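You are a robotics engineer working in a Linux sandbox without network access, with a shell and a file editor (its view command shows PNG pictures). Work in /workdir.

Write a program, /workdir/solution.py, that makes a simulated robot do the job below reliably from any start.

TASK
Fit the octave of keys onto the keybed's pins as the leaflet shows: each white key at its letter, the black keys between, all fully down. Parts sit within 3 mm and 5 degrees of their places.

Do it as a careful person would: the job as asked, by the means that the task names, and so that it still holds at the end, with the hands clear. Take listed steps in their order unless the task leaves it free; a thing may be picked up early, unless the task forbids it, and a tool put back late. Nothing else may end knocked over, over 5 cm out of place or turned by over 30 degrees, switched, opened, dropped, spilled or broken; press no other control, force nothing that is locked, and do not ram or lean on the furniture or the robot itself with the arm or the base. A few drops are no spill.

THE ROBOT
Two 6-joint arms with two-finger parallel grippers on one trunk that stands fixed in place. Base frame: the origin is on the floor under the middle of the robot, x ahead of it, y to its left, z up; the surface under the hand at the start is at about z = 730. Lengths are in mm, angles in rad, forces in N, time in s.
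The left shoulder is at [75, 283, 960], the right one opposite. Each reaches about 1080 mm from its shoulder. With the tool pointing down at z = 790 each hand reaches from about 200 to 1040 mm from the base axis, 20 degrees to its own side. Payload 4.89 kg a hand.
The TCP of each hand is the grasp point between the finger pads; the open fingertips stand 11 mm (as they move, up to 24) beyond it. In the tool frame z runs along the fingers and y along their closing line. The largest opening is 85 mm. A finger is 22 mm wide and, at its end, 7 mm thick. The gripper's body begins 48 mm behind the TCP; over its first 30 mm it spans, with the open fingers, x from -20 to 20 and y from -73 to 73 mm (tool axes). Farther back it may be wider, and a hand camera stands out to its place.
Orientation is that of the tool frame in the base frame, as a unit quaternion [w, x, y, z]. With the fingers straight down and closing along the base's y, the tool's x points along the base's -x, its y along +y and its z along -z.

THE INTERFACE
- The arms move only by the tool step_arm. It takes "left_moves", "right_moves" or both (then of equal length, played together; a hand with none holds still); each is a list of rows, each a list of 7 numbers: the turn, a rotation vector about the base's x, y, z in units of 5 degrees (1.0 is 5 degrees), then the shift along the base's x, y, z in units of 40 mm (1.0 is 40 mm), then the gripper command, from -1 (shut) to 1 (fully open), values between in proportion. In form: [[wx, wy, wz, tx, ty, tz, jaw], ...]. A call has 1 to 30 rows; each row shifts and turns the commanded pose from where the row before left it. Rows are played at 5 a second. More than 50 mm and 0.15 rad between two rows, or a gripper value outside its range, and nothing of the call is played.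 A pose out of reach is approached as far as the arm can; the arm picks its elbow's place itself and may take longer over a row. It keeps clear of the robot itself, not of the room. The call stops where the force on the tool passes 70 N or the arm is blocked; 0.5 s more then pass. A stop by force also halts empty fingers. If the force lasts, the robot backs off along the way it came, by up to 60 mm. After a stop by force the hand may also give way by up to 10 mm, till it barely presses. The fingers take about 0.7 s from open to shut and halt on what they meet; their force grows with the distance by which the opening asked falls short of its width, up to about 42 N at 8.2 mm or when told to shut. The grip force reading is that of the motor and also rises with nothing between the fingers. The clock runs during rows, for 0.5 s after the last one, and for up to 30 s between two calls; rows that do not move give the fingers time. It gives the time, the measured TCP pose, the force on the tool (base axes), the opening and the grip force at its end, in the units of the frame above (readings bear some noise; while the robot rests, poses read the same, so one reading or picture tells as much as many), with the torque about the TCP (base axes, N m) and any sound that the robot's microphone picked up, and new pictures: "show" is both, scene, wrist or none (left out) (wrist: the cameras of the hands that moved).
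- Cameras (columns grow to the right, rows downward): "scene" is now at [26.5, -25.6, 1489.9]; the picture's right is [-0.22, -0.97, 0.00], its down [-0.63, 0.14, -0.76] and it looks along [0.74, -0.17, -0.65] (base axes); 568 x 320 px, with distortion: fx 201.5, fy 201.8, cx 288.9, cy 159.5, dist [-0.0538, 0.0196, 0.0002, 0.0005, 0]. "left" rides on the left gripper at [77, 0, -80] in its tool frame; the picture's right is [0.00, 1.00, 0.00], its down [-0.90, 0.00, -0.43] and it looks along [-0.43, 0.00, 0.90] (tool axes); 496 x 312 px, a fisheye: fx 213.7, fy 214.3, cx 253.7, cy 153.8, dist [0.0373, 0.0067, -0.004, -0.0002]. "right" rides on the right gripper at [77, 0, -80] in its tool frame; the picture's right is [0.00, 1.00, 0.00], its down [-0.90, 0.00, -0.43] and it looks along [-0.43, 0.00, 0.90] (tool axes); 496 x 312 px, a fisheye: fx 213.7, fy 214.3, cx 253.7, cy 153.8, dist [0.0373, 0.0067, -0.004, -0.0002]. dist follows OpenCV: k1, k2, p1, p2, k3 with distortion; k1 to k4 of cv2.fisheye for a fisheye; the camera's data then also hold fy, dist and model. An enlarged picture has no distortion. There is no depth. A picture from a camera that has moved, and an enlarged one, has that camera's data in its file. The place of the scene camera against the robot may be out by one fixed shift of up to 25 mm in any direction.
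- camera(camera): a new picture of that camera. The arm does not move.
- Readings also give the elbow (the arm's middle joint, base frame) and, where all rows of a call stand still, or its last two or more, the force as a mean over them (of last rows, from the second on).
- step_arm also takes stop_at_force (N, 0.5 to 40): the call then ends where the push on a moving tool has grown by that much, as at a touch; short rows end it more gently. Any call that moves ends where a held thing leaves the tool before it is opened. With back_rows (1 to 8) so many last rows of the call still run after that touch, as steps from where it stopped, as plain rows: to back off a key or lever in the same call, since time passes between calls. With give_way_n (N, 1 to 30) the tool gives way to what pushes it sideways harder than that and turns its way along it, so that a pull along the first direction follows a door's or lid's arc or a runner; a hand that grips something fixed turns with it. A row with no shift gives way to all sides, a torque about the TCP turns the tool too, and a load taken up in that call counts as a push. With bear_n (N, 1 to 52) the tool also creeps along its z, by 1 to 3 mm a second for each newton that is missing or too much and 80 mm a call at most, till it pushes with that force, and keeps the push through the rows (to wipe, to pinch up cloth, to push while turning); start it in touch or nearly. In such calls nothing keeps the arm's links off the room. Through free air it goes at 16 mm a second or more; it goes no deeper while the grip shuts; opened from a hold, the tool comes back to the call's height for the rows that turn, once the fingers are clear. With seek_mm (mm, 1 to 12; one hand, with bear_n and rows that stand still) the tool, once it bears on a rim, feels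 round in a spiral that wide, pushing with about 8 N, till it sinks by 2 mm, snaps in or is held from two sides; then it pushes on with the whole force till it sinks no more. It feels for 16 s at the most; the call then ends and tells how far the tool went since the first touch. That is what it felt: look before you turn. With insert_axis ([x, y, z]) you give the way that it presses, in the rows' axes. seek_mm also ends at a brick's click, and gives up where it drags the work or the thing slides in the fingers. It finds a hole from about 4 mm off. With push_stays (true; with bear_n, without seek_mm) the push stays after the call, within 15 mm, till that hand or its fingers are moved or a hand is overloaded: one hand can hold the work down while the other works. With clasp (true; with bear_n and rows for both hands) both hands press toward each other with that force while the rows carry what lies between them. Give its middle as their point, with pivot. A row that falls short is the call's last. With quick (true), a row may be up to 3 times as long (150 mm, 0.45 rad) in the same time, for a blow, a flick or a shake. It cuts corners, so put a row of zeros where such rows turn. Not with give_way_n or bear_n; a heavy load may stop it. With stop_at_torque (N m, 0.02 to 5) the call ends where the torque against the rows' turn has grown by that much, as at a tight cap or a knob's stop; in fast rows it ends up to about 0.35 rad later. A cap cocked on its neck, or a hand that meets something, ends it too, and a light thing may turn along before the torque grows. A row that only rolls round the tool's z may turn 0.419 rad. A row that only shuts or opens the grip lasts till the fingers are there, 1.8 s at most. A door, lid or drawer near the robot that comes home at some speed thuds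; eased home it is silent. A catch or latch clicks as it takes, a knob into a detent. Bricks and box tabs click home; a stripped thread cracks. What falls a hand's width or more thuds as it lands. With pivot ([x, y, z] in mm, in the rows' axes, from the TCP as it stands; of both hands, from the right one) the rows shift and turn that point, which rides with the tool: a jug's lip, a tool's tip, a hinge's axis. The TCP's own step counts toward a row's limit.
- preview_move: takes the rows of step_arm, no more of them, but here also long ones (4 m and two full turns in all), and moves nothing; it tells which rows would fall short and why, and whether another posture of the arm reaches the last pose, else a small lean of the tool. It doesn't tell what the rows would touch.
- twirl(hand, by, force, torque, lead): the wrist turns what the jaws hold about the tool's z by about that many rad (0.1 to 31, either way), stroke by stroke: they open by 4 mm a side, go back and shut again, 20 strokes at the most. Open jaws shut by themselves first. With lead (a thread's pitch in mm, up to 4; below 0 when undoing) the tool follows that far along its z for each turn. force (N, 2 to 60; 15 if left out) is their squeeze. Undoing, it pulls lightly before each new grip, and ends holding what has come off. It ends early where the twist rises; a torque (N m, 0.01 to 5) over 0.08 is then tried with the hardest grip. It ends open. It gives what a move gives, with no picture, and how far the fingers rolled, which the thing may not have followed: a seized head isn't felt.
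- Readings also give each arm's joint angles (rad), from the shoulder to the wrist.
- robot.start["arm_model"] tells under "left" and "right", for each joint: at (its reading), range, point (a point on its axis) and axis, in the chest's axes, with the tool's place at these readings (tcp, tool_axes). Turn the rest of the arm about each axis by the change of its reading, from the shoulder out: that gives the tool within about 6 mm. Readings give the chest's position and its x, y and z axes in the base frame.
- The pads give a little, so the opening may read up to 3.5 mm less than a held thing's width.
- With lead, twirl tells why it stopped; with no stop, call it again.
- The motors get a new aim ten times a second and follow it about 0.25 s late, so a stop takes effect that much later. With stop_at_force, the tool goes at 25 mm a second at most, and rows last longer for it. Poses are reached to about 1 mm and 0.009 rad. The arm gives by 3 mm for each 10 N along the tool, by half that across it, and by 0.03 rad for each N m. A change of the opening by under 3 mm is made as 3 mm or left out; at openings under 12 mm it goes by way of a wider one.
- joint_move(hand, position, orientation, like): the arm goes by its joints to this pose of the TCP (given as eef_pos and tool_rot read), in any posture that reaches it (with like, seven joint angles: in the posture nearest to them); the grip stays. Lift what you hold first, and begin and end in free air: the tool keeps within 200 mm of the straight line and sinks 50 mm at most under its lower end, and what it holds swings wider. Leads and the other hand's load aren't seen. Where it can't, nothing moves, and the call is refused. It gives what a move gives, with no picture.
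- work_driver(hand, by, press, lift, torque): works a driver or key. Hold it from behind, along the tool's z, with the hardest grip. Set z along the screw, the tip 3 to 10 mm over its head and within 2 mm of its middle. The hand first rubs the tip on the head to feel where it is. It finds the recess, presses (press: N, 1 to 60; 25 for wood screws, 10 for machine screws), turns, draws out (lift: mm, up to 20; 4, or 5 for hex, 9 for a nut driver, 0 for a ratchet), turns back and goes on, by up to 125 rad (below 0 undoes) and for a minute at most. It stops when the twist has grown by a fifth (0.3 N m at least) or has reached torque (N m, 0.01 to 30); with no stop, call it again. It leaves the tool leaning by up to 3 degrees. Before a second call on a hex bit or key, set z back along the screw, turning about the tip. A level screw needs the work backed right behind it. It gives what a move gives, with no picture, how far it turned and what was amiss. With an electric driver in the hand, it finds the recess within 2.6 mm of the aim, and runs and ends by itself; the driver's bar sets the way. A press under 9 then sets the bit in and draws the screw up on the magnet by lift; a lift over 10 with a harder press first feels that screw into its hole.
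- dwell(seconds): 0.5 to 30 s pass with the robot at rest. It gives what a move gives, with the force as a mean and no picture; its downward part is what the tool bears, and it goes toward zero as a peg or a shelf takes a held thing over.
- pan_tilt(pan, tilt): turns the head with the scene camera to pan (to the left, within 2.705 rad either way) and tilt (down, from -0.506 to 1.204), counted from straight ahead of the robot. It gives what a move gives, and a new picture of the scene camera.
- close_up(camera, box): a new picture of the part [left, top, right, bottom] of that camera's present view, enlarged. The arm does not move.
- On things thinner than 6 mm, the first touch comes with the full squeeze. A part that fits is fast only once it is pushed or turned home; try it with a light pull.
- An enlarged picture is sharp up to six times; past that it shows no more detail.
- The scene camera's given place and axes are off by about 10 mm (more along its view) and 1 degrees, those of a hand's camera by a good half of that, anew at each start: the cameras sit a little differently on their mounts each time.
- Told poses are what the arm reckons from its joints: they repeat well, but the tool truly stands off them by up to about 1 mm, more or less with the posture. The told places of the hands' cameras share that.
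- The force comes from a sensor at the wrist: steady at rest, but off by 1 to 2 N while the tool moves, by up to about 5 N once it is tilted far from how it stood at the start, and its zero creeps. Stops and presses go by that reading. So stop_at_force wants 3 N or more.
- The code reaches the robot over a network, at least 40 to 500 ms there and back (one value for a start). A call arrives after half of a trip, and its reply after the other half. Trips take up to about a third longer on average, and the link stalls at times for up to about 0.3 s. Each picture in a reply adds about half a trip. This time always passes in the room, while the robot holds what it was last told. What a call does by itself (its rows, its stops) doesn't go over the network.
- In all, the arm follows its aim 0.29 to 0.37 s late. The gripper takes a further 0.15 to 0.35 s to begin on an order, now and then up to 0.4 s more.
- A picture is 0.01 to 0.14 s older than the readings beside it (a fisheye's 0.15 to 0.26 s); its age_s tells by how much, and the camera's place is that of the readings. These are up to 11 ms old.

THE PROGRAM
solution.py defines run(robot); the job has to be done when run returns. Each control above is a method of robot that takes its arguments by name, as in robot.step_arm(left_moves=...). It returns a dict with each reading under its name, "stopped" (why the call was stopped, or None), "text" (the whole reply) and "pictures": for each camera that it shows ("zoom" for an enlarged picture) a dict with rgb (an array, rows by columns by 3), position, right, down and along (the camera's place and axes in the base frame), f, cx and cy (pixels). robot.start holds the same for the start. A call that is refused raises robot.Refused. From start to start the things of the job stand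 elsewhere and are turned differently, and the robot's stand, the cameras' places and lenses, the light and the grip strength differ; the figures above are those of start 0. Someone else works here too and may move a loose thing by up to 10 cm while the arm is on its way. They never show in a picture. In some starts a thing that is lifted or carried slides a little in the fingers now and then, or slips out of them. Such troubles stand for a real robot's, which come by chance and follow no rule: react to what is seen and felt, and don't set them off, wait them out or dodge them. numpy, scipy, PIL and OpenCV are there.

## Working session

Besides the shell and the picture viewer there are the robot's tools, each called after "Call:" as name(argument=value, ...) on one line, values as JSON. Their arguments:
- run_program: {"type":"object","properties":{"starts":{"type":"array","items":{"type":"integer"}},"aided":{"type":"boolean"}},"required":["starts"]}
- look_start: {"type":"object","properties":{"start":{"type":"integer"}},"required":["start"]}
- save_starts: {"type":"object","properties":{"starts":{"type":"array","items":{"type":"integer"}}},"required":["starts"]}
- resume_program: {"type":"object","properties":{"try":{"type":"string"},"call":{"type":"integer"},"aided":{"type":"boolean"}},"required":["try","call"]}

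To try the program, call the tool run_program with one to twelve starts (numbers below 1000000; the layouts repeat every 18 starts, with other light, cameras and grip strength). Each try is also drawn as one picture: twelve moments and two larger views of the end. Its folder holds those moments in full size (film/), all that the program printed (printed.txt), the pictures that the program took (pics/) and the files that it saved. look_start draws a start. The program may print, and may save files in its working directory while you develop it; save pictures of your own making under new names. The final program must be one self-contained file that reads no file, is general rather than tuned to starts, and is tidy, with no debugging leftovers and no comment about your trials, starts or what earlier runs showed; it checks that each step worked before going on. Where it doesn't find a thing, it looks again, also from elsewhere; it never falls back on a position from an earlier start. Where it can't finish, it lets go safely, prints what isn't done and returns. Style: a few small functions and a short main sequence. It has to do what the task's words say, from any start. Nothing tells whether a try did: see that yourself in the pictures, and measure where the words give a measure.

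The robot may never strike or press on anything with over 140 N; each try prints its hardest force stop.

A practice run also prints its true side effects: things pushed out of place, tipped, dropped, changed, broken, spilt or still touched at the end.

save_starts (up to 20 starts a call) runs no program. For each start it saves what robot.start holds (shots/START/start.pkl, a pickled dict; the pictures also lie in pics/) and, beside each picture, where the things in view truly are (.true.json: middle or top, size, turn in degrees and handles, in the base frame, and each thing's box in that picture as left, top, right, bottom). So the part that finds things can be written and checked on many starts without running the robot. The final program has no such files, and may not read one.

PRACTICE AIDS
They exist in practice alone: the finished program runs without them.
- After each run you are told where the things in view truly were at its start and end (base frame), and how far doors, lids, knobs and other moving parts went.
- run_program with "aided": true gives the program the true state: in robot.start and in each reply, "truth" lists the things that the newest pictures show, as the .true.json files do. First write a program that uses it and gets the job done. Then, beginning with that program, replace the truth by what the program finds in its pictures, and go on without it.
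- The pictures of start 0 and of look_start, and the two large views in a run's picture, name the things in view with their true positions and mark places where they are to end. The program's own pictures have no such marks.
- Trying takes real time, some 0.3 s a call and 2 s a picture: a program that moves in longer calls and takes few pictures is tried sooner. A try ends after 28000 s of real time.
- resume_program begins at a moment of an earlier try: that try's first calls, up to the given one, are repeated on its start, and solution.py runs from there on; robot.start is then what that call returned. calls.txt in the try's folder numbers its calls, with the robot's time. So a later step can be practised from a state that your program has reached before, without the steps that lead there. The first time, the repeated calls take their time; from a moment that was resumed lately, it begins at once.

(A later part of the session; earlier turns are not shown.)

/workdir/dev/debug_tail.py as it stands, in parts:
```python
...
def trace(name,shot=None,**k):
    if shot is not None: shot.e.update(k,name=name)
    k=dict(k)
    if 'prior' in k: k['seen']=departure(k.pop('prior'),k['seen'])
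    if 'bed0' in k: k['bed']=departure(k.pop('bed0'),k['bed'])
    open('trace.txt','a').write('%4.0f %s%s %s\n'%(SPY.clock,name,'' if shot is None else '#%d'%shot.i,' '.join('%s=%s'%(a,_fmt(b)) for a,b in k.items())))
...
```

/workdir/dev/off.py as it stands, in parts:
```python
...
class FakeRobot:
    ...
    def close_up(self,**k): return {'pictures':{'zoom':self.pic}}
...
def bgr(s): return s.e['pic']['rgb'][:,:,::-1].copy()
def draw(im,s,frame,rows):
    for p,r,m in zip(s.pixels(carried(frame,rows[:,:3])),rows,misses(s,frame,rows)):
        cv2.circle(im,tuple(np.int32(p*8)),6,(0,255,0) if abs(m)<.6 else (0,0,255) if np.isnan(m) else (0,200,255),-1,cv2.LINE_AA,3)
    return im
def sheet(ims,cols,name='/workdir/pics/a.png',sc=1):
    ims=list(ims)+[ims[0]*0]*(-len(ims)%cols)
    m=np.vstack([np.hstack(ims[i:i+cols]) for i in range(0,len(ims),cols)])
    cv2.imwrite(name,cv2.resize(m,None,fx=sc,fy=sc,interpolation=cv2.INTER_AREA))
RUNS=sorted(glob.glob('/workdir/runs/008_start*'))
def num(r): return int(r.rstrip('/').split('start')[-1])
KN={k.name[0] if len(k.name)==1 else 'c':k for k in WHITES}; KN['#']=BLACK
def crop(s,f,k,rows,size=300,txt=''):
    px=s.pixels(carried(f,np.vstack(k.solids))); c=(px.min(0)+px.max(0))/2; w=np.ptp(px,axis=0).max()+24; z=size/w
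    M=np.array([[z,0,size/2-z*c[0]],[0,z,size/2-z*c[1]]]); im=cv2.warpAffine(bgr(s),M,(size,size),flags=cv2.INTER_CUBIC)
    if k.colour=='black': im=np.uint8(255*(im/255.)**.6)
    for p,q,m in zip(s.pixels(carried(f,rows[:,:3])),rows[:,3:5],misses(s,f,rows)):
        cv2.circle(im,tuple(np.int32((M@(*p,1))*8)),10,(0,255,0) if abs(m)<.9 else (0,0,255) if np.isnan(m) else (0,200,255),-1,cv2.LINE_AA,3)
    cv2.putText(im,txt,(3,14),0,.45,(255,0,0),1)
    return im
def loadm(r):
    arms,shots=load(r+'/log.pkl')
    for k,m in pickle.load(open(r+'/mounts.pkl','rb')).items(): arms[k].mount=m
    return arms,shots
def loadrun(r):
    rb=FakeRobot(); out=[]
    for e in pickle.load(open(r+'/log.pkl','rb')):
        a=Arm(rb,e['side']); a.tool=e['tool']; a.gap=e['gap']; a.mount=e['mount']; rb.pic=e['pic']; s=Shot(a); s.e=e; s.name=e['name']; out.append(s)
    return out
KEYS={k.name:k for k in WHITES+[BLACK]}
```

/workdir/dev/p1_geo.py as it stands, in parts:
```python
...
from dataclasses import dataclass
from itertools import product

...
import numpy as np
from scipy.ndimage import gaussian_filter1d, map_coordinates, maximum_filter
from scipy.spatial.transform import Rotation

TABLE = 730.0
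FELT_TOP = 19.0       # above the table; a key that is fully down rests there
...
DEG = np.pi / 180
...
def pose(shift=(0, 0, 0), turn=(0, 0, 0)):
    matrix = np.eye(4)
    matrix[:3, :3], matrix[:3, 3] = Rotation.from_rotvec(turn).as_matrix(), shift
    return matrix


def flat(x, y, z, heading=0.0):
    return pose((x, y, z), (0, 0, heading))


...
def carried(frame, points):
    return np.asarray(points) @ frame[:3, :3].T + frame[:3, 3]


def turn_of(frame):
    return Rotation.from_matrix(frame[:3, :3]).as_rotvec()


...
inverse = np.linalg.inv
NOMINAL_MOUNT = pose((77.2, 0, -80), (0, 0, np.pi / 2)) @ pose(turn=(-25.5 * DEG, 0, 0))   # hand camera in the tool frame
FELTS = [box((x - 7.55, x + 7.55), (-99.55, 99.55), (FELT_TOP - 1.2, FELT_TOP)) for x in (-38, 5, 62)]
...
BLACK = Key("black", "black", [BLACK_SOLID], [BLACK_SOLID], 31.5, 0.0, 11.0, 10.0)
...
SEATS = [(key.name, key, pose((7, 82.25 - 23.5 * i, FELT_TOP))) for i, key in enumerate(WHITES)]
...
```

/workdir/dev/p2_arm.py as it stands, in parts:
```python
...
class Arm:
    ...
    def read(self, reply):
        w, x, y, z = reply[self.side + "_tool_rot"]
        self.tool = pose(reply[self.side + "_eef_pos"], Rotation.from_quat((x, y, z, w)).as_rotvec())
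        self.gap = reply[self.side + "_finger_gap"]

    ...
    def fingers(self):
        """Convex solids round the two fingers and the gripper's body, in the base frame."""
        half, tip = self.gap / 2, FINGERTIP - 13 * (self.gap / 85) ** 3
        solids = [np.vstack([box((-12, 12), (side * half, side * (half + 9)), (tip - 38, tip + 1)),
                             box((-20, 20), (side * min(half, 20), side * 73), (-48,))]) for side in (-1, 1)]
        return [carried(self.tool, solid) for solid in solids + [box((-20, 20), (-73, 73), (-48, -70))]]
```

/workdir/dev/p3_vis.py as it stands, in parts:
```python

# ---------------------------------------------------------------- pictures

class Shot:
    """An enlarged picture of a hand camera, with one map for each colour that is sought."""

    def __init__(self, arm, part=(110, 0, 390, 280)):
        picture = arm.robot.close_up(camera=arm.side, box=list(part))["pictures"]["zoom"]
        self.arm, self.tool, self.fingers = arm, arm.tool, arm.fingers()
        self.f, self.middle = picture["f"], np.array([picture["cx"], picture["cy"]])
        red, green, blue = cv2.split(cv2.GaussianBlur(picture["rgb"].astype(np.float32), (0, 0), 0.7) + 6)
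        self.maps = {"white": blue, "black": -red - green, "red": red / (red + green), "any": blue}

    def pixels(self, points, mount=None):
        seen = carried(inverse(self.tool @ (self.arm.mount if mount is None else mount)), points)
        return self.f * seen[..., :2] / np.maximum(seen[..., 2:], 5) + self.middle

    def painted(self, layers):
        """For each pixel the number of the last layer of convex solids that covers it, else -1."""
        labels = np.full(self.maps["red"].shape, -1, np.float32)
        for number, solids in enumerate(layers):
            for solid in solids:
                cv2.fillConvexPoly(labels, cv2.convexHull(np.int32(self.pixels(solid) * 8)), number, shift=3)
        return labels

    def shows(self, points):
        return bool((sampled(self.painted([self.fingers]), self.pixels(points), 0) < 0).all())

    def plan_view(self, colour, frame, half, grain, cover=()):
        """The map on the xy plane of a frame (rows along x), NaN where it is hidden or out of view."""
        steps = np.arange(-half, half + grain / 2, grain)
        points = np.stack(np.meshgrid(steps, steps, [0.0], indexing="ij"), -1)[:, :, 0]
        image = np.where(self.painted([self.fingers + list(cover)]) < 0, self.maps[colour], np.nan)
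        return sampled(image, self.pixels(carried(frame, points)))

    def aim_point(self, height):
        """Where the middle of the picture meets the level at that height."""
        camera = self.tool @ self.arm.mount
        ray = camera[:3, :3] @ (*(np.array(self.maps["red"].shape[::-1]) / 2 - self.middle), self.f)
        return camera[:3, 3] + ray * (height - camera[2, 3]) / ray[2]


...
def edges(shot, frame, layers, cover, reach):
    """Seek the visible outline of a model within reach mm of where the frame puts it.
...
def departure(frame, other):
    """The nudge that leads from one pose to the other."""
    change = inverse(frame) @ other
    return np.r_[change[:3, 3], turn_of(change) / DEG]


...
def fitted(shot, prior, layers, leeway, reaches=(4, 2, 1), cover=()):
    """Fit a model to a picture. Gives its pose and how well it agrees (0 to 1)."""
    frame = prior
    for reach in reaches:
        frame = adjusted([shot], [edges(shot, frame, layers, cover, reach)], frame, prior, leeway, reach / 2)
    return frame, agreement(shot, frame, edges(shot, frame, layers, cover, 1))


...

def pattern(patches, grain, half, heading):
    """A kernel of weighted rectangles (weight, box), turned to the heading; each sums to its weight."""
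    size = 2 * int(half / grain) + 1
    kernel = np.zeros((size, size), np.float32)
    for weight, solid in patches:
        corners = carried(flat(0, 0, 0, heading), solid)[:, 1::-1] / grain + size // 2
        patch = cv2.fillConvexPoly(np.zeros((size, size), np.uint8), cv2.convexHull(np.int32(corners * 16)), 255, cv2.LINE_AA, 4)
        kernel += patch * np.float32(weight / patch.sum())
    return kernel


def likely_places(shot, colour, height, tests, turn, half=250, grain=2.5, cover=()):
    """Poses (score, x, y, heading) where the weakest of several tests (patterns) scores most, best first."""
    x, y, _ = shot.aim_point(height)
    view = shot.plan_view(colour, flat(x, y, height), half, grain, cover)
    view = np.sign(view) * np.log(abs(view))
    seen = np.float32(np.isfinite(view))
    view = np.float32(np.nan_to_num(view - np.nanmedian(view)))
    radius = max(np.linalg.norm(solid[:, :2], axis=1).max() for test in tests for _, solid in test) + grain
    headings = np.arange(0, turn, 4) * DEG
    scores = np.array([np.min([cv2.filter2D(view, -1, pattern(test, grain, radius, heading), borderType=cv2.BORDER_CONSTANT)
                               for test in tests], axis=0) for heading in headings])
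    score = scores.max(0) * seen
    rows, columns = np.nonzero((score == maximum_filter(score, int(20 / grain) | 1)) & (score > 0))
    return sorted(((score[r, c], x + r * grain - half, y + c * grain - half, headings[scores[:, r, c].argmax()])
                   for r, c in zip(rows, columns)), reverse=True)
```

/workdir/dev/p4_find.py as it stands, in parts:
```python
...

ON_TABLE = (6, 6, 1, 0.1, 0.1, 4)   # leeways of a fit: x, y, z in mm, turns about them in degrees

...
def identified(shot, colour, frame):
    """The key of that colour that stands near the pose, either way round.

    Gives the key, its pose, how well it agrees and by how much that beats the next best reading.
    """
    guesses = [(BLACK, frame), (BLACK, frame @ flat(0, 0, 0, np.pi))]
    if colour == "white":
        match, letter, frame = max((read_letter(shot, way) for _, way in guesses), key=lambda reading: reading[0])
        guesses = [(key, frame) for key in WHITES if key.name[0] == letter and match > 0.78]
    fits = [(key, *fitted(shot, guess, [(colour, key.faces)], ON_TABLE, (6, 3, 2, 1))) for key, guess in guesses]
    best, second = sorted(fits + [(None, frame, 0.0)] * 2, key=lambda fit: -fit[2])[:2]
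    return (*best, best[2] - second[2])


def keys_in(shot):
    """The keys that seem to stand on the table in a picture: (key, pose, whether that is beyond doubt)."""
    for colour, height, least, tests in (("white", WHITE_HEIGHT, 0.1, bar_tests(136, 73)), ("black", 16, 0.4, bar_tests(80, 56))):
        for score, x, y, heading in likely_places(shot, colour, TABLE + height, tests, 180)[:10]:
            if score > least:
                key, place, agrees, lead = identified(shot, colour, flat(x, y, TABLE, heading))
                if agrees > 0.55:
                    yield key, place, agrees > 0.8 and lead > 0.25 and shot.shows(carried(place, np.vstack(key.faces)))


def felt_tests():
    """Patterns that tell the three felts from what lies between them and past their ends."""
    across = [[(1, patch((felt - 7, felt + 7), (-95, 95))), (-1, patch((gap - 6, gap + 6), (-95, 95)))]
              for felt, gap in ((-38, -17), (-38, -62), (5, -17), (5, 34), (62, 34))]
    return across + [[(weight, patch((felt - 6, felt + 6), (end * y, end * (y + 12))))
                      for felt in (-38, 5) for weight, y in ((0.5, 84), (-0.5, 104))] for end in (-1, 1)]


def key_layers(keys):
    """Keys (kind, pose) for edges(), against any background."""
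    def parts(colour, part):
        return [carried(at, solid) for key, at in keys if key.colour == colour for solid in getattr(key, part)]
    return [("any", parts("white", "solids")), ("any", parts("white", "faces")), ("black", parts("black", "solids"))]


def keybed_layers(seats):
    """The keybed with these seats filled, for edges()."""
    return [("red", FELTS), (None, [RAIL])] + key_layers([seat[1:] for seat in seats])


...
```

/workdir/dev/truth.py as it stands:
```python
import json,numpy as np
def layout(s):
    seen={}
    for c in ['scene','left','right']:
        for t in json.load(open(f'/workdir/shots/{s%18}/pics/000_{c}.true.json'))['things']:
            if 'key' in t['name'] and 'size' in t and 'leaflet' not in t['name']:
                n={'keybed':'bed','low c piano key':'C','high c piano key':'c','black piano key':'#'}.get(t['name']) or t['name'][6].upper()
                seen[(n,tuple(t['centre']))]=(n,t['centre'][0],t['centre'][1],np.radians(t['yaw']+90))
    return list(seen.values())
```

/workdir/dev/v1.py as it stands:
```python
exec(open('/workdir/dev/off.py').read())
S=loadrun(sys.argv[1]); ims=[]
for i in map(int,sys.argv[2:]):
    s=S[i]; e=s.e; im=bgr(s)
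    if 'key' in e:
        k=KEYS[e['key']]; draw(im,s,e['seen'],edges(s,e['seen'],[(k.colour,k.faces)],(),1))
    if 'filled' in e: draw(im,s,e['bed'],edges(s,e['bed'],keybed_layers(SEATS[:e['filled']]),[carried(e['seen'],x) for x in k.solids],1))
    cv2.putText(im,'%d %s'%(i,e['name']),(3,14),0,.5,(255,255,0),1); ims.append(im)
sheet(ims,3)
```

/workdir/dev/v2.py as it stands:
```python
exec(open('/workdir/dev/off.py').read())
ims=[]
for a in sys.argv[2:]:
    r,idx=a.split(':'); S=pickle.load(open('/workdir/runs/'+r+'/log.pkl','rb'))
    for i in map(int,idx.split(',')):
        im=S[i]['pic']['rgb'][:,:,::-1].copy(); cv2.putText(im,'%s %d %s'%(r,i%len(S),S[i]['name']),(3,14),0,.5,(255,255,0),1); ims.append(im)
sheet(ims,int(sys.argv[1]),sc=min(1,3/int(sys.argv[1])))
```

View /workdir/pics/a.png

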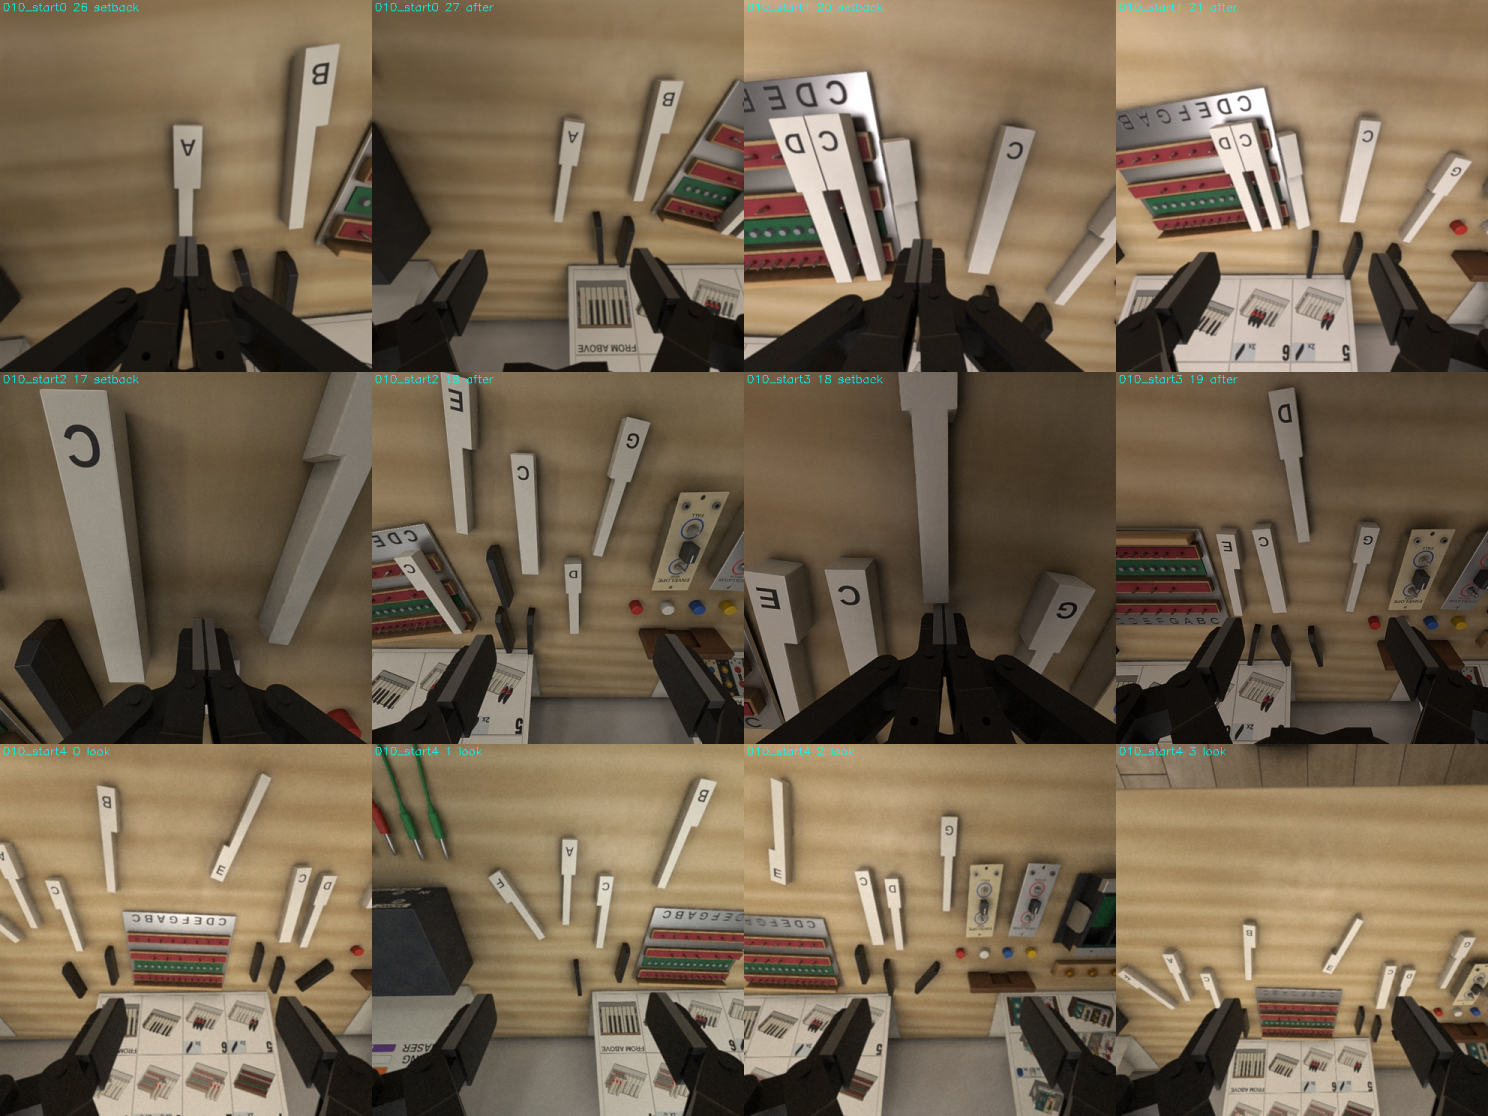

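```bash
cd /workdir
cat > dev/t11.py <<'EOF'
exec(open('/workdir/dev/off.py').read())
S=loadrun('runs/010_start4'); ims=[]
for s in S[:4]:
    pl=likely_places(s,'red',TABLE+FELT_TOP,felt_tests(),360,grain=3.5)[:2]; print([np.array(p)*(1,1,1,1/DEG) for p in pl])
    _,x,y,h=pl[0]; b,q=fitted(s,flat(x,y,TABLE,h),keybed_layers([]),(15,15,30,2,2,5),(7,5,3,2,1)); print(departure(flat(x,y,TABLE,h),b),q)
    if len(ims)<1: ims.append(draw(bgr(s),s,b,edges(s,b,keybed_layers([]),(),1)))
S=loadrun('runs/010_start5')
for i in (22,25,42,44,45):
    s=S[i];e=s.e;k=KEYS[e['key']]; im=bgr(s) if k is not BLACK else np.uint8(255*(bgr(s)/255.)**.6)
    ims.append(draw(im,s,e['seen'],edges(s,e['seen'],[(k.colour,k.faces)],(),1)))
    if 'bed' in e: draw(im,s,e['bed'],edges(s,e['bed'],keybed_layers(SEATS[:e['filled']]),[carried(e['seen'],x) for x in k.solids],1))
sheet(ims,3)
EOF
python3 dev/t11.py
```

```text
[array([  0.18, 875.21,  70.84, 356.  ]), array([  0.06, 892.71,  70.84, 176.  ])]
[ 1.14 -1.92 -0.39 -0.21 -1.07  0.97] 0.5731429628155432
[array([  0.02, 818.31, -94.05, 332.  ]), array([   0.02,  842.81, -101.05,  344.  ])]
[ 9.03 -8.68 20.31  0.15  3.68 10.55] 0.09037641979112129
[array([  0.03, 866.96, 220.28,   8.  ]), array([  0.02, 828.46, 213.28, 192.  ])]
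[ 0.27  2.14  9.94  0.33 -2.08 -1.25] 0.16216283940121543
[array([  0.  , 443.71, 243.66, 180.  ]), array([  0.  , 471.71, 247.16,   4.  ])]
[0. 0. 0. 0. 0. 0.] 0.0
```

View /workdir/pics/a.png

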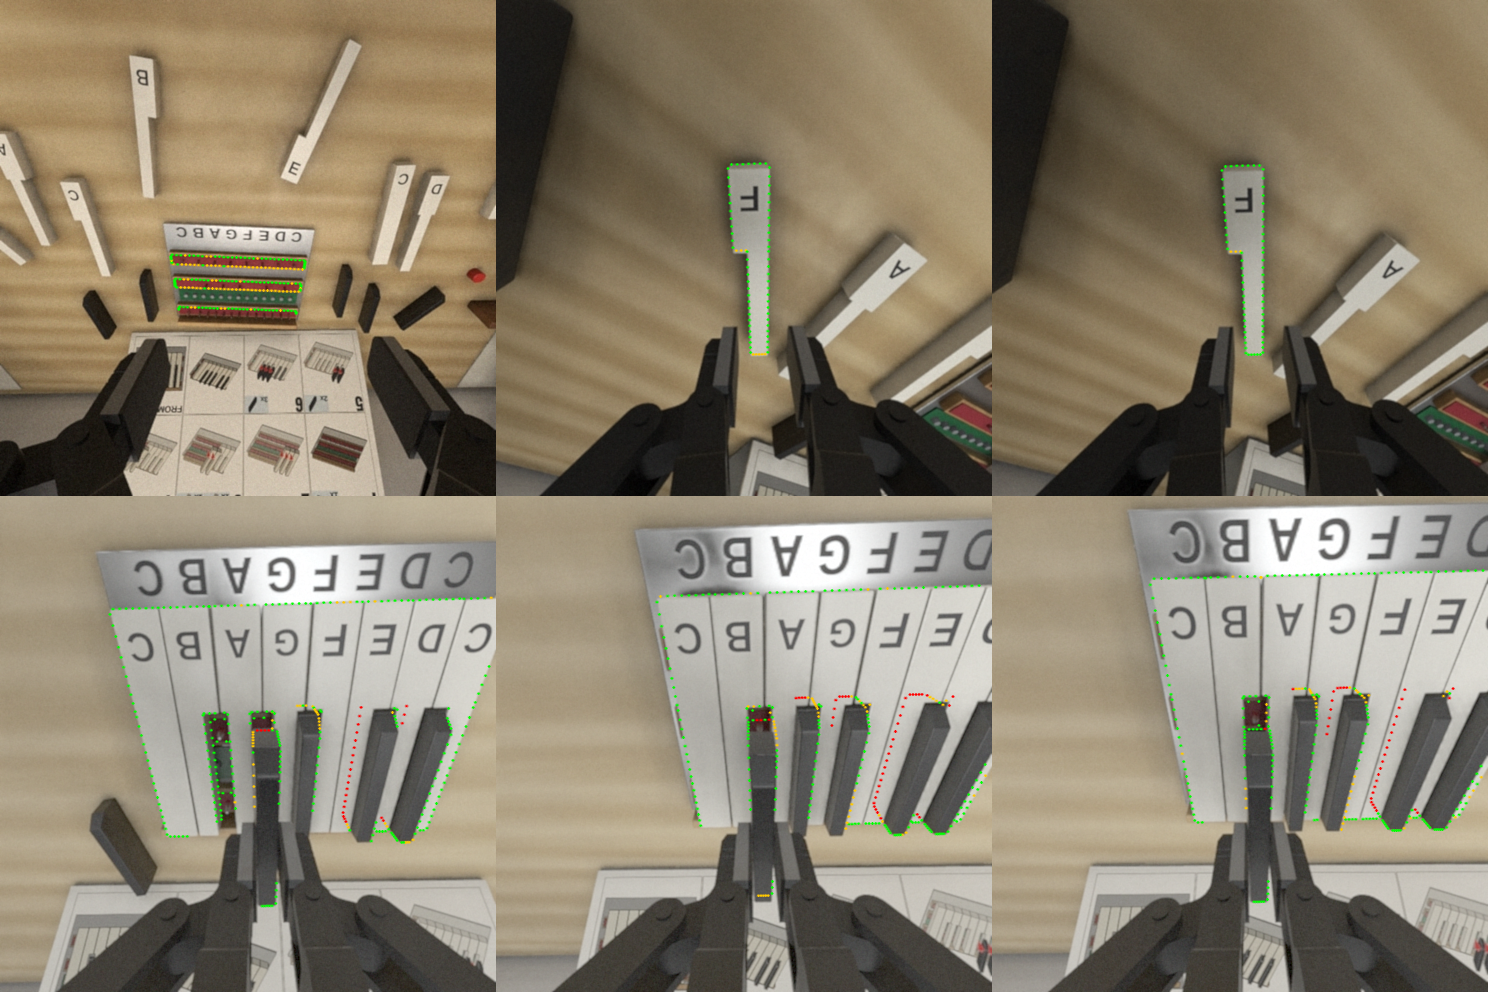

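```bash
cd /workdir; mkdir -p dev/old; cp dev/p[0-9]_*.py dev/old/; python3 - <<'EOF'
old=open('dev/p3_vis.py').read()
tail=old[old.index('def pattern('):]
new='''

# ---------------------------------------------------------------- pictures

class Shot:
    """An enlarged picture of a hand camera, with a map of each colour that is sought and of its edges."""

    def __init__(self, arm):
        picture = arm.robot.close_up(camera=arm.side, box=[110, 0, 390, 280])["pictures"]["zoom"]
        self.arm, self.tool, self.fingers = arm, arm.tool, arm.fingers()
        self.f, self.middle = picture["f"], np.array([picture["cx"], picture["cy"]])
        self.logs = np.log(cv2.GaussianBlur(picture["rgb"].astype(np.float32), (0, 0), 0.8) + 15)
        red, green, blue = cv2.split(self.logs)
        self.maps = {"white": blue, "black": -(red + green) / 2, "red": red - green}
        down, right = np.gradient(self.logs, axis=(0, 1))
        squares = ((right + 1j * down) ** 2).mean(2)
        self.edges = squares / (abs(squares) + (2 * FAINTEST_EDGE) ** 2)   # the gradient's direction, doubled
        self.blurs = {}

    def camera(self, mount=None):
        return self.tool @ (self.arm.mount if mount is None else mount)

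    def pixels(self, points, mount=None):
        seen = carried(inverse(self.camera(mount)), points)
        return self.f * seen[..., :2] / np.maximum(seen[..., 2:], 5) + self.middle

    def clear_of(self, cover):
        """A mask of the pixels that neither the fingers nor these convex solids cover."""
        mask = np.ones(self.edges.shape, np.float32)
        for solid in [*self.fingers, *cover]:
            cv2.fillConvexPoly(mask, cv2.convexHull(np.int32(self.pixels(solid) * 8)), 0, shift=3)
        return mask

    def shows(self, points, cover=()):
        return sampled(self.clear_of(cover), self.pixels(points)) > 0.5

    def plan_view(self, colour, frame, half, grain, cover=()):
        """The map on the xy plane of a frame (rows along x), NaN where it is hidden or out of view."""
        steps = np.arange(-half, half + grain / 2, grain)
        points = np.stack(np.meshgrid(steps, steps, [0.0], indexing="ij"), -1)[:, :, 0]
        return sampled(np.where(self.clear_of(cover), self.maps[colour], np.nan), self.pixels(carried(frame, points)))

    def aim_point(self, height):
        """Where the middle of the picture meets the level at that height."""
        camera = self.camera()
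        ray = camera[:3, :3] @ (*(np.array(self.edges.shape[::-1]) / 2 - self.middle), self.f)
        return camera[:3, 3] + ray * (height - camera[2, 3]) / ray[2]

    def blurred_edges(self, blur):
        if blur not in self.blurs:
            self.blurs[blur] = gaussian_filter(self.edges, blur) * max(1, blur / 1.5)
        return self.blurs[blur]


FAINTEST_EDGE = 0.012   # relative change of brightness per pixel


def sampled(image, pixels, order=1, outside=np.nan):
    return map_coordinates(image, (pixels[..., 1], pixels[..., 0]), order=order, cval=outside)


def unit(vectors):
    return vectors / np.maximum(np.linalg.norm(vectors, axis=-1, keepdims=True), 1e-9)


def planes_of(solid):
    return np.unique(ConvexHull(solid).equations.round(5), axis=0)


def pierces(planes, eye, points, margin):
    """Whether the lines from the eye to the points meet a convex solid that is grown by the margin."""
    start, end = (places @ planes[:, :3].T + planes[:, 3] - margin for places in (eye, points))
    crossing = start / np.where(start == end, 1e-9, start - end)
    entry, leaving = np.where(start > 0, crossing, 0).max(1), np.where(end > 0, crossing, 1).min(1)
    return (entry <= leaving) & ~((start > 0) & (end > 0)).any(1)


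def edges_of(solid, eye):
    """Points on the edges of a convex solid that face the eye: rows of place, direction and outward normal."""
    planes = planes_of(solid)
    touching = abs(solid @ planes[:, :3].T + planes[:, 3]) < 0.01
    rows = [np.zeros((0, 9))]
    for i, j in combinations(range(len(solid)), 2):
        normals, length = planes[touching[i] & touching[j], :3], np.linalg.norm(solid[j] - solid[i])
        if len(normals) != 2 or length < 6:
            continue
        points = solid[i] + np.linspace(2 / length, 1 - 2 / length, int(3 + length / 9))[:, None] * (solid[j] - solid[i])
        widths = unit(eye - points) @ normals.T * np.ptp(solid @ normals[::-1].T, axis=0)   # of the two faces, as seen
        crease = (widths.min(1) > 1) & (normals[0] @ normals[1] < 0.9)
        shown = points[(widths.max(1) > 0) & ((widths.min(1) <= 0) | crease)]
        rows.append(np.c_[shown, np.tile(np.r_[unit(solid[j] - solid[i]), normals.sum(0)], (len(shown), 1))])
    return np.vstack(rows)


class Outline:
    """The edges of a model (convex solids) that one picture shows, if the model is near a given pose."""

    def __init__(self, shot, frame, solids, cover=()):
        eye = (inverse(frame) @ shot.camera())[:3, 3]
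        planes = [planes_of(solid) for solid in solids]
        rows = [edges_of(solid, eye) for solid in solids]
        owner = np.repeat(np.arange(len(solids)), [len(part) for part in rows])
        rows = np.vstack(rows)
        shown = shot.shows(carried(frame, rows[:, :3]))
        for number, solid in enumerate(planes + [planes_of(carried(inverse(frame), solid)) for solid in cover]):
            shown &= (owner == number) | ~pierces(solid, eye, rows[:, :3], 0.7)
        self.shot, self.points, self.outward = shot, rows[shown, :3], rows[shown, 6:]
        self.scale = shot.f / np.linalg.norm(self.points - eye, axis=1)[:, None]   # pixels per mm
        self.along = unit(np.subtract(*(shot.pixels(carried(frame, self.points + k * rows[shown, 3:6])) for k in (1, 0))))
        self.across = self.along[:, ::-1] * (1, -1)
        x, y = self.outward[:, 0], self.outward[:, 1]
        self.sides = np.array([x, -x, y, -y]) > 0.5
        self.sides &= np.array([abs(rows[shown, 3]) < 0.9] * 2 + [abs(rows[shown, 3]) > 0.9] * 2)

    def support(self, frames, blur):
        """How well the picture's edges bear out each of many poses (about 0 to 1)."""
        points = np.einsum("nij,pj->npi", frames[:, :3, :3], self.points) + frames[:, None, :3, 3]
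        found = sampled(self.shot.blurred_edges(blur), self.shot.pixels(points), 0, 0)
        weights = 0.25 / (self.sides.sum(1) + 2) @ self.sides
        return (found * (self.across @ (1, -1j)) ** 2).real @ weights

    def seek(self, frame, reach):
        """Find the edge within about reach mm of each point."""
        steps = np.linspace(-1, 1, 33)
        pixels, span = self.shot.pixels(carried(frame, self.points)), np.maximum(2 * reach * self.scale, 4)
        lines = pixels[:, None] + (steps * span)[..., None] * self.across[:, None]
        profiles = np.mean([[sampled(channel, lines + k * (self.along * self.scale)[:, None]) for channel in cv2.split(self.shot.logs)]
                            for k in (-0.8, 0, 0.8)], 0)
        slope = np.nan_to_num(np.sqrt((gaussian_filter1d(profiles, 1.2, order=1, mode="nearest") ** 2).mean(0))) * 16 / span
        peaks = (slope[:, 1:-1] >= slope[:, :-2]) & (slope[:, 1:-1] > slope[:, 2:]) & (slope[:, 1:-1] > FAINTEST_EDGE)
        best = 1 + np.argmax(np.sqrt(slope[:, 1:-1]) * peaks / (1 + (2 * steps[1:-1]) ** 2), axis=1)
        before, top, after = (slope[np.arange(len(best)), best + k] for k in (-1, 0, 1))
        offset = steps[best] + (after - before) / (4 * top - 2 * before - 2 * after + 1e-9) / 16
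        self.found = pixels + np.where(peaks.any(1), offset, np.nan)[:, None] * span * self.across

    def misses(self, frame, mount=None):
        """How far (mm) the points lie from the edges found, 10 where there is none."""
        gaps = (self.shot.pixels(carried(frame, self.points), mount) - self.found) * self.across / self.scale
        return np.nan_to_num(gaps.sum(1), nan=10.0)

    def agreement(self, frame):
        """The share of the points that lie on edges, on that of the model's four sides where it is least."""
        close = 1 / (1 + (self.misses(frame) / 1.3) ** 4)
        return min(close.sum() / (len(close) + 1), *((self.sides @ close + 1) / (self.sides.sum(1) + 1)))


def nudge(values):
    """Small poses from three shifts (mm) and three turns (degrees) each."""
    values = np.asarray(values, float)
    frames = np.tile(np.eye(4), values.shape[:-1] + (1, 1))
    frames[..., :3, :3], frames[..., :3, 3] = Rotation.from_rotvec(values[..., 3:] * DEG).as_matrix(), values[..., :3]
    return frames


def departure(frame, other):
    """The nudge that leads from one pose to the other."""
    change = inverse(frame) @ other
    return np.r_[change[:3, 3], turn_of(change) / DEG]


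def searched(outlines, prior, leeway):
    """The pose with most support, of those that depart from the prior by about the leeway (a nudge)."""
    draw = np.random.default_rng(0).standard_normal
    kept, step = np.zeros((1, 6)), 1.0
    for blur in (3, 2, 1.2, 0.6, 0.6):
        tries = np.vstack([kept, np.resize(kept, (400, 6)) + step * draw((400, 6))])
        support = np.mean([outline.support(prior @ nudge(tries * leeway), blur) for outline in outlines], 0)
        kept, step = np.vstack([tries[np.argsort(0.01 * (tries ** 2).sum(1) - support)[:20]], np.zeros(6)]), step / 2.2
    return prior @ nudge(kept[0] * leeway)


def adjusted(outlines, frame, prior, leeway, softness, mount_leeway=None):
    """The pose near prior that suits the edges found best. With mount_leeway it also corrects the camera's mount."""
    arm = outlines[0].shot.arm
    values, spread = departure(prior, frame), np.array(leeway, float)
    if mount_leeway:
        values, spread = np.r_[values, departure(NOMINAL_MOUNT, arm.mount)], np.r_[spread, mount_leeway]

    def errors(values):
        mount = NOMINAL_MOUNT @ nudge(values[6:]) if mount_leeway else None
        return np.concatenate([outline.misses(prior @ nudge(values[:6]), mount) for outline in outlines])

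    stiffness = (0.7 / spread) ** 2
    slopes = np.array([errors(values + step) - errors(values) for step in 0.01 * np.eye(len(values))]) / 0.01
    for _ in range(8):
        miss = errors(values)
        weighted = slopes / (1 + (miss / softness) ** 2) ** 2
        values = values - np.linalg.solve(weighted @ slopes.T + np.diag(stiffness), weighted @ miss + stiffness * values)
    if mount_leeway:
        arm.mount = NOMINAL_MOUNT @ nudge(values[6:])
    return prior @ nudge(values[:6])


def fitted(shots, prior, solids, leeway, cover=()):
    """Fit a model to pictures. Gives its pose and how well it agrees with them (0 to 1)."""
    frame = searched([Outline(shot, prior, solids, cover) for shot in shots], prior, leeway)
    outlines = [Outline(shot, frame, solids, cover) for shot in shots]
    for reach in (1.2, 0.8):
        for outline in outlines:
            outline.seek(frame, reach)
        frame = adjusted(outlines, frame, prior, leeway, reach * 0.7)
    return frame, np.mean([outline.agreement(frame) for outline in outlines])


'''
tail=tail.replace("    view = np.sign(view) * np.log(abs(view))\n","")
open('dev/p3_vis.py','w').write(new+tail)
s=open('dev/p1_geo.py').read()
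s=s.replace("from itertools import product","from itertools import combinations, product").replace("import gaussian_filter1d,","import gaussian_filter, gaussian_filter1d,").replace("from scipy.spatial.transform","from scipy.spatial import ConvexHull\nfrom scipy.spatial.transform")
open('dev/p1_geo.py','w').write(s)
s=open('dev/p4_find.py').read()
s=s.replace('''fitted(shot, guess, [(colour, key.faces)], ON_TABLE, (6, 3, 2, 1))''','''fitted([shot], guess, key.solids, ON_TABLE)''')
s=s.replace("shot.shows(carried(place, np.vstack(key.faces)))","shot.shows(carried(place, np.vstack(key.solids))).all()")
s=s.replace("ON_TABLE = (6, 6, 1, 0.1, 0.1, 4)","ON_TABLE = (3, 3, 1, 0.1, 0.1, 2.5)")
a=s.index('def key_layers')
s=s[:a]+'''def keybed_solids(seats):
    """The keybed with these seats filled."""
    return FELTS + [carried(seat, solid) for _, key, seat in seats for solid in key.solids]
'''
open('dev/p4_find.py','w').write(s)
s=open('dev/off.py').read()
a=s.index('def draw'); b=s.index('def sheet')
s=s[:a]+'''def draw(im,s,frame,solids,cover=(),M=None):
    o=Outline(s,frame,solids,cover); o.seek(frame,.8)
    for p,m in zip(s.pixels(carried(frame,o.points)),o.misses(frame)):
        if M is not None: p=M@(*p,1)
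        cv2.circle(im,tuple(np.int32(p*8)),7,(0,255,0) if abs(m)<.9 else (0,0,255) if m==10 else (0,200,255),-1,cv2.LINE_AA,3)
    return im
'''+s[b:]
a=s.index('def crop'); b=s.index('def loadm')
s=s[:a]+'''def crop(s,f,k,size=300,txt=''):
    px=s.pixels(carried(f,np.vstack(k.solids))); c=(px.min(0)+px.max(0))/2; w=np.ptp(px,axis=0).max()+24; z=size/w
    M=np.array([[z,0,size/2-z*c[0]],[0,z,size/2-z*c[1]]]); im=cv2.warpAffine(bgr(s),M,(size,size),flags=cv2.INTER_CUBIC)
    if k.colour=='black': im=np.uint8(255*(im/255.)**.6)
    draw(im,s,f,k.solids,M=M); cv2.putText(im,txt,(3,14),0,.45,(255,0,0),1)
    return im
'''+s[b:]
open('dev/off.py','w').write(s)
EOF
cat > dev/t12.py <<'EOF'
exec(open('/workdir/dev/off.py').read())
ims=[]; R={'white':[],'black':[]}; rng=np.random.default_rng(1); t=time.time()
for r in RUNS[int(sys.argv[1])::2]:
    arms,shots=loadm(r)
    for n,x,y,h in layout(num(r)):
        if n=='bed': continue
        k=KN[n]
        for s in shots:
            f0=flat(x,y,TABLE,h)
            if s.name!='survey' or not s.shows(carried(f0,np.vstack(k.solids))).all(): continue
            g=f0@flat(*rng.normal(0,2,2),0,rng.normal(0,1.5)*DEG)
            f,q=fitted([s],g,k.solids,ON_TABLE)
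            alt=[(BLACK,g@flat(0,0,0,np.pi))] if k is BLACK else [(KN[o],g) for o in {'C':'c','c':'C','G':'C','D':'B','A':'D'}.get(n,'')]
            q2=max([fitted([s],b,a.solids,ON_TABLE)[1] for a,b in alt]+[0])
            R[k.colour].append((q,q2,*departure(f0,f)[[0,1,5]]))
            if q<.6 or q<q2+.05: ims.append(crop(s,f,k,txt='%d %.2f %.2f'%(num(r),q,q2)))
for c in R:
    A=np.array(R[c]); print(c,len(A),'q',np.percentile(A[:,0],[0,5,25,50,75]),'lead',np.percentile(A[:,0]-A[:,1],[0,5,25,50,75]),'err',np.percentile(abs(A[:,2:]),[50,95,100],axis=0).T.ravel())
print(len(ims),time.time()-t)
if sys.argv[1]=='0': sheet(ims[::max(1,len(ims)//20)][:20],5)
EOF
export OMP_NUM_THREADS=1; (python3 -W ignore dev/t12.py 0 & python3 -W ignore dev/t12.py 1; wait)
```

```text
white 152 q [0.46 0.59 0.69 0.79 0.87] lead [-0.04  0.09  0.23  0.42  0.72] err [0.6  1.62 2.35 0.46 1.47 1.88 0.37 0.78 0.96]
black 91 q [0.13 0.29 0.66 0.79 0.9 ] lead [-0.25 -0.12  0.1   0.24  0.34] err [0.76 2.23 3.82 0.77 2.3  3.34 0.49 1.21 1.76]
37 43.71641993522644
white 170 q [0.47 0.59 0.72 0.79 0.86] lead [-0.    0.09  0.23  0.41  0.7 ] err [0.37 1.21 3.12 0.47 1.22 2.78 0.32 0.85 1.14]
black 103 q [0.2  0.47 0.64 0.81 0.88] lead [-0.19 -0.05  0.11  0.23  0.42] err [0.6  1.89 3.44 0.53 1.93 4.16 0.41 1.28 1.65]
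43 46.895479917526245
```

View /workdir/pics/a.png

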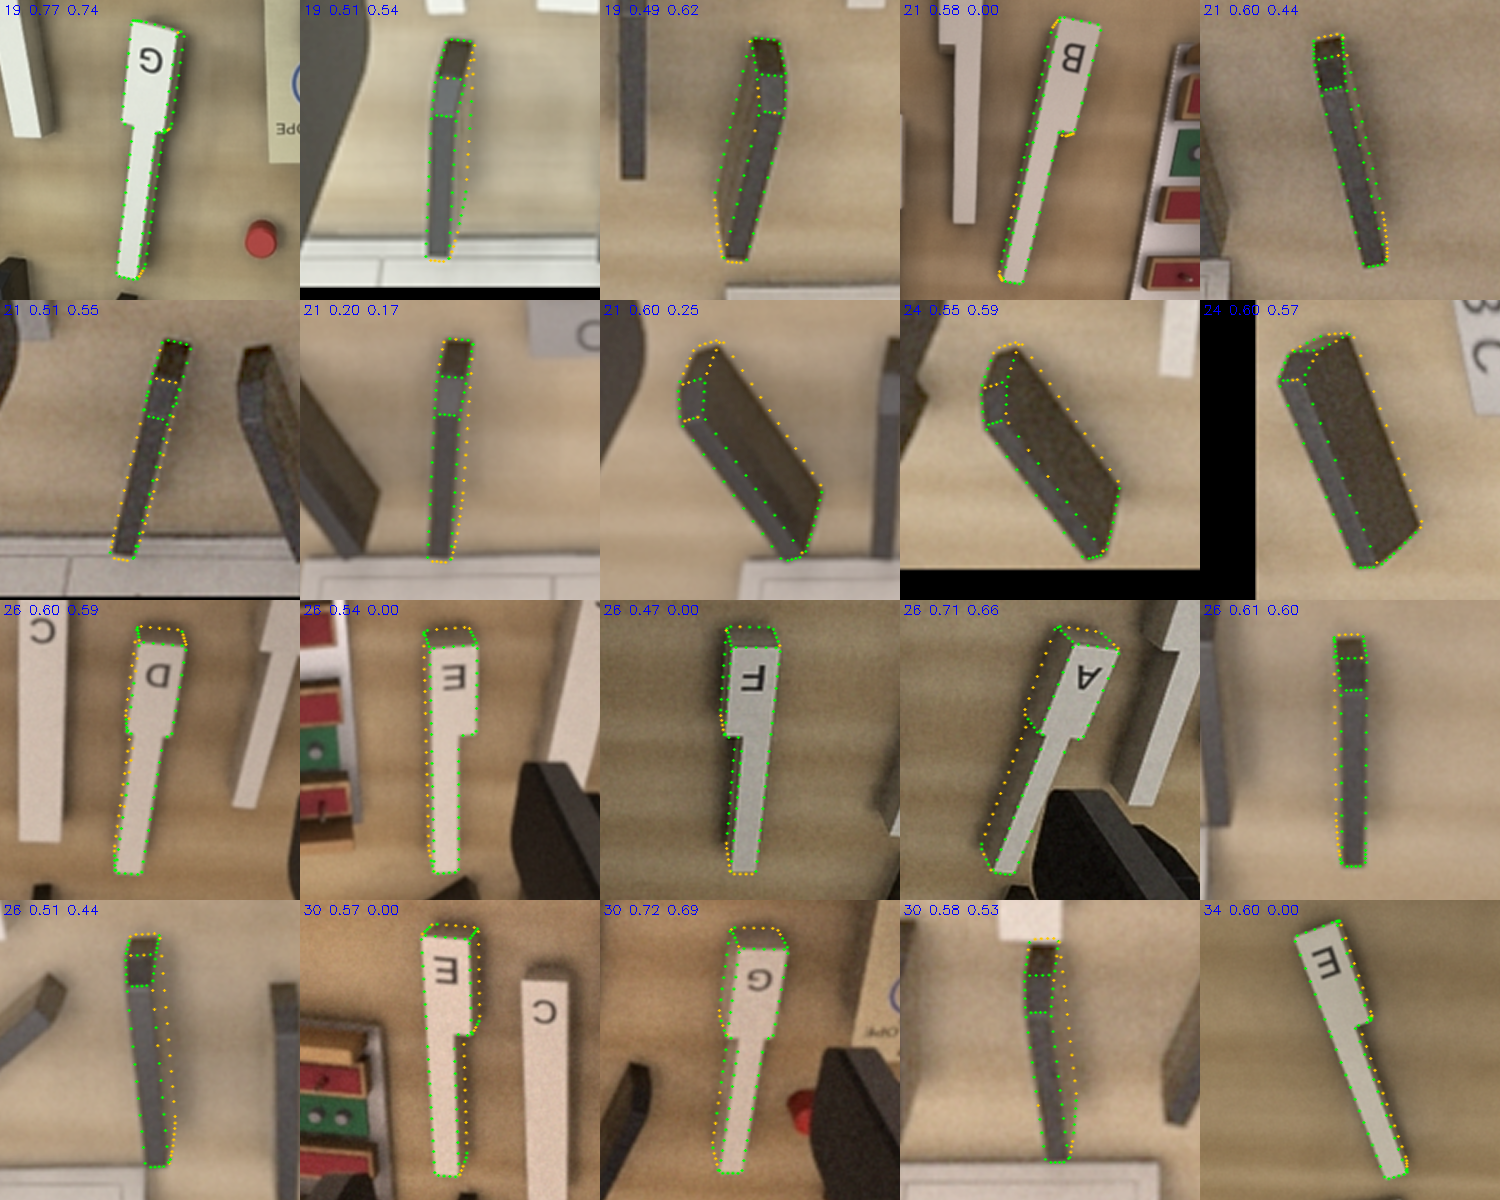

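```bash
cd /workdir; python3 - <<'EOF'
s=open('dev/p3_vis.py').read()
s=s.replace('''        self.logs = np.log(cv2.GaussianBlur(picture["rgb"].astype(np.float32), (0, 0), 0.8) + 15)
        red, green, blue = cv2.split(self.logs)
''','''        self.image = cv2.GaussianBlur(picture["rgb"].astype(np.float32), (0, 0), 0.8) + 15
        red, green, blue = cv2.split(np.log(self.image))
''')
s=s.replace("down, right = np.gradient(self.logs, axis=(0, 1))","down, right = np.gradient(self.image, axis=(0, 1)) / cv2.GaussianBlur(self.image, (0, 0), 5)")
s=s.replace("cv2.split(self.shot.logs)]\n                            for k in (-0.8, 0, 0.8)], 0)\n","cv2.split(self.shot.image)]\n                            for k in (-0.8, 0, 0.8)], 0)\n        profiles /= profiles.mean(2, keepdims=True)\n")
s=s.replace('''        self.sides &= np.array([abs(rows[shown, 3]) < 0.9] * 2 + [abs(rows[shown, 3]) > 0.9] * 2)
''','''        self.sides &= np.array([abs(rows[shown, 3]) < 0.9] * 2 + [abs(rows[shown, 3]) > 0.9] * 2)
        self.weights = np.interp(self.outward @ frame[2, :3], (-0.7, 0, 0.5), WTS)   # edges low down lie in shadow
        self.sides = self.sides * self.weights
''')
s=s.replace("return min(close.sum() / (len(close) + 1),","return min(self.weights @ close / (self.weights.sum() + 1),")
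s=s.replace("weighted = slopes / (1 +","weighted = slopes * np.concatenate([outline.weights for outline in outlines]) / (1 +")
s=s.replace("FAINTEST_EDGE = 0.012","WTS=(.15,.4,1)\nFAINTEST_EDGE = 0.012")
open('dev/p3_vis.py','w').write(s)
EOF
export OMP_NUM_THREADS=1; (python3 -W ignore dev/t12.py 0 & python3 -W ignore dev/t12.py 1; wait)
```

```text
white 152 q [0.57 0.75 0.83 0.88 0.92] lead [-0.01  0.11  0.31  0.47  0.84] err [0.59 1.57 2.34 0.48 1.35 2.   0.35 0.81 0.89]
black 91 q [0.39 0.52 0.79 0.87 0.91] lead [-0.2  -0.11  0.14  0.26  0.34] err [0.82 2.   2.6  0.87 2.2  3.08 0.3  0.85 1.26]
18 21.623692989349365
white 170 q [0.27 0.73 0.82 0.88 0.92] lead [0.01 0.14 0.31 0.45 0.81] err [0.37 1.3  3.12 0.46 1.24 2.8  0.31 0.77 1.09]
black 103 q [0.41 0.61 0.8  0.86 0.91] lead [-0.21  0.    0.14  0.26  0.34] err [0.59 2.1  2.53 0.46 1.87 4.02 0.24 0.74 1.21]
22 23.505111694335938
```

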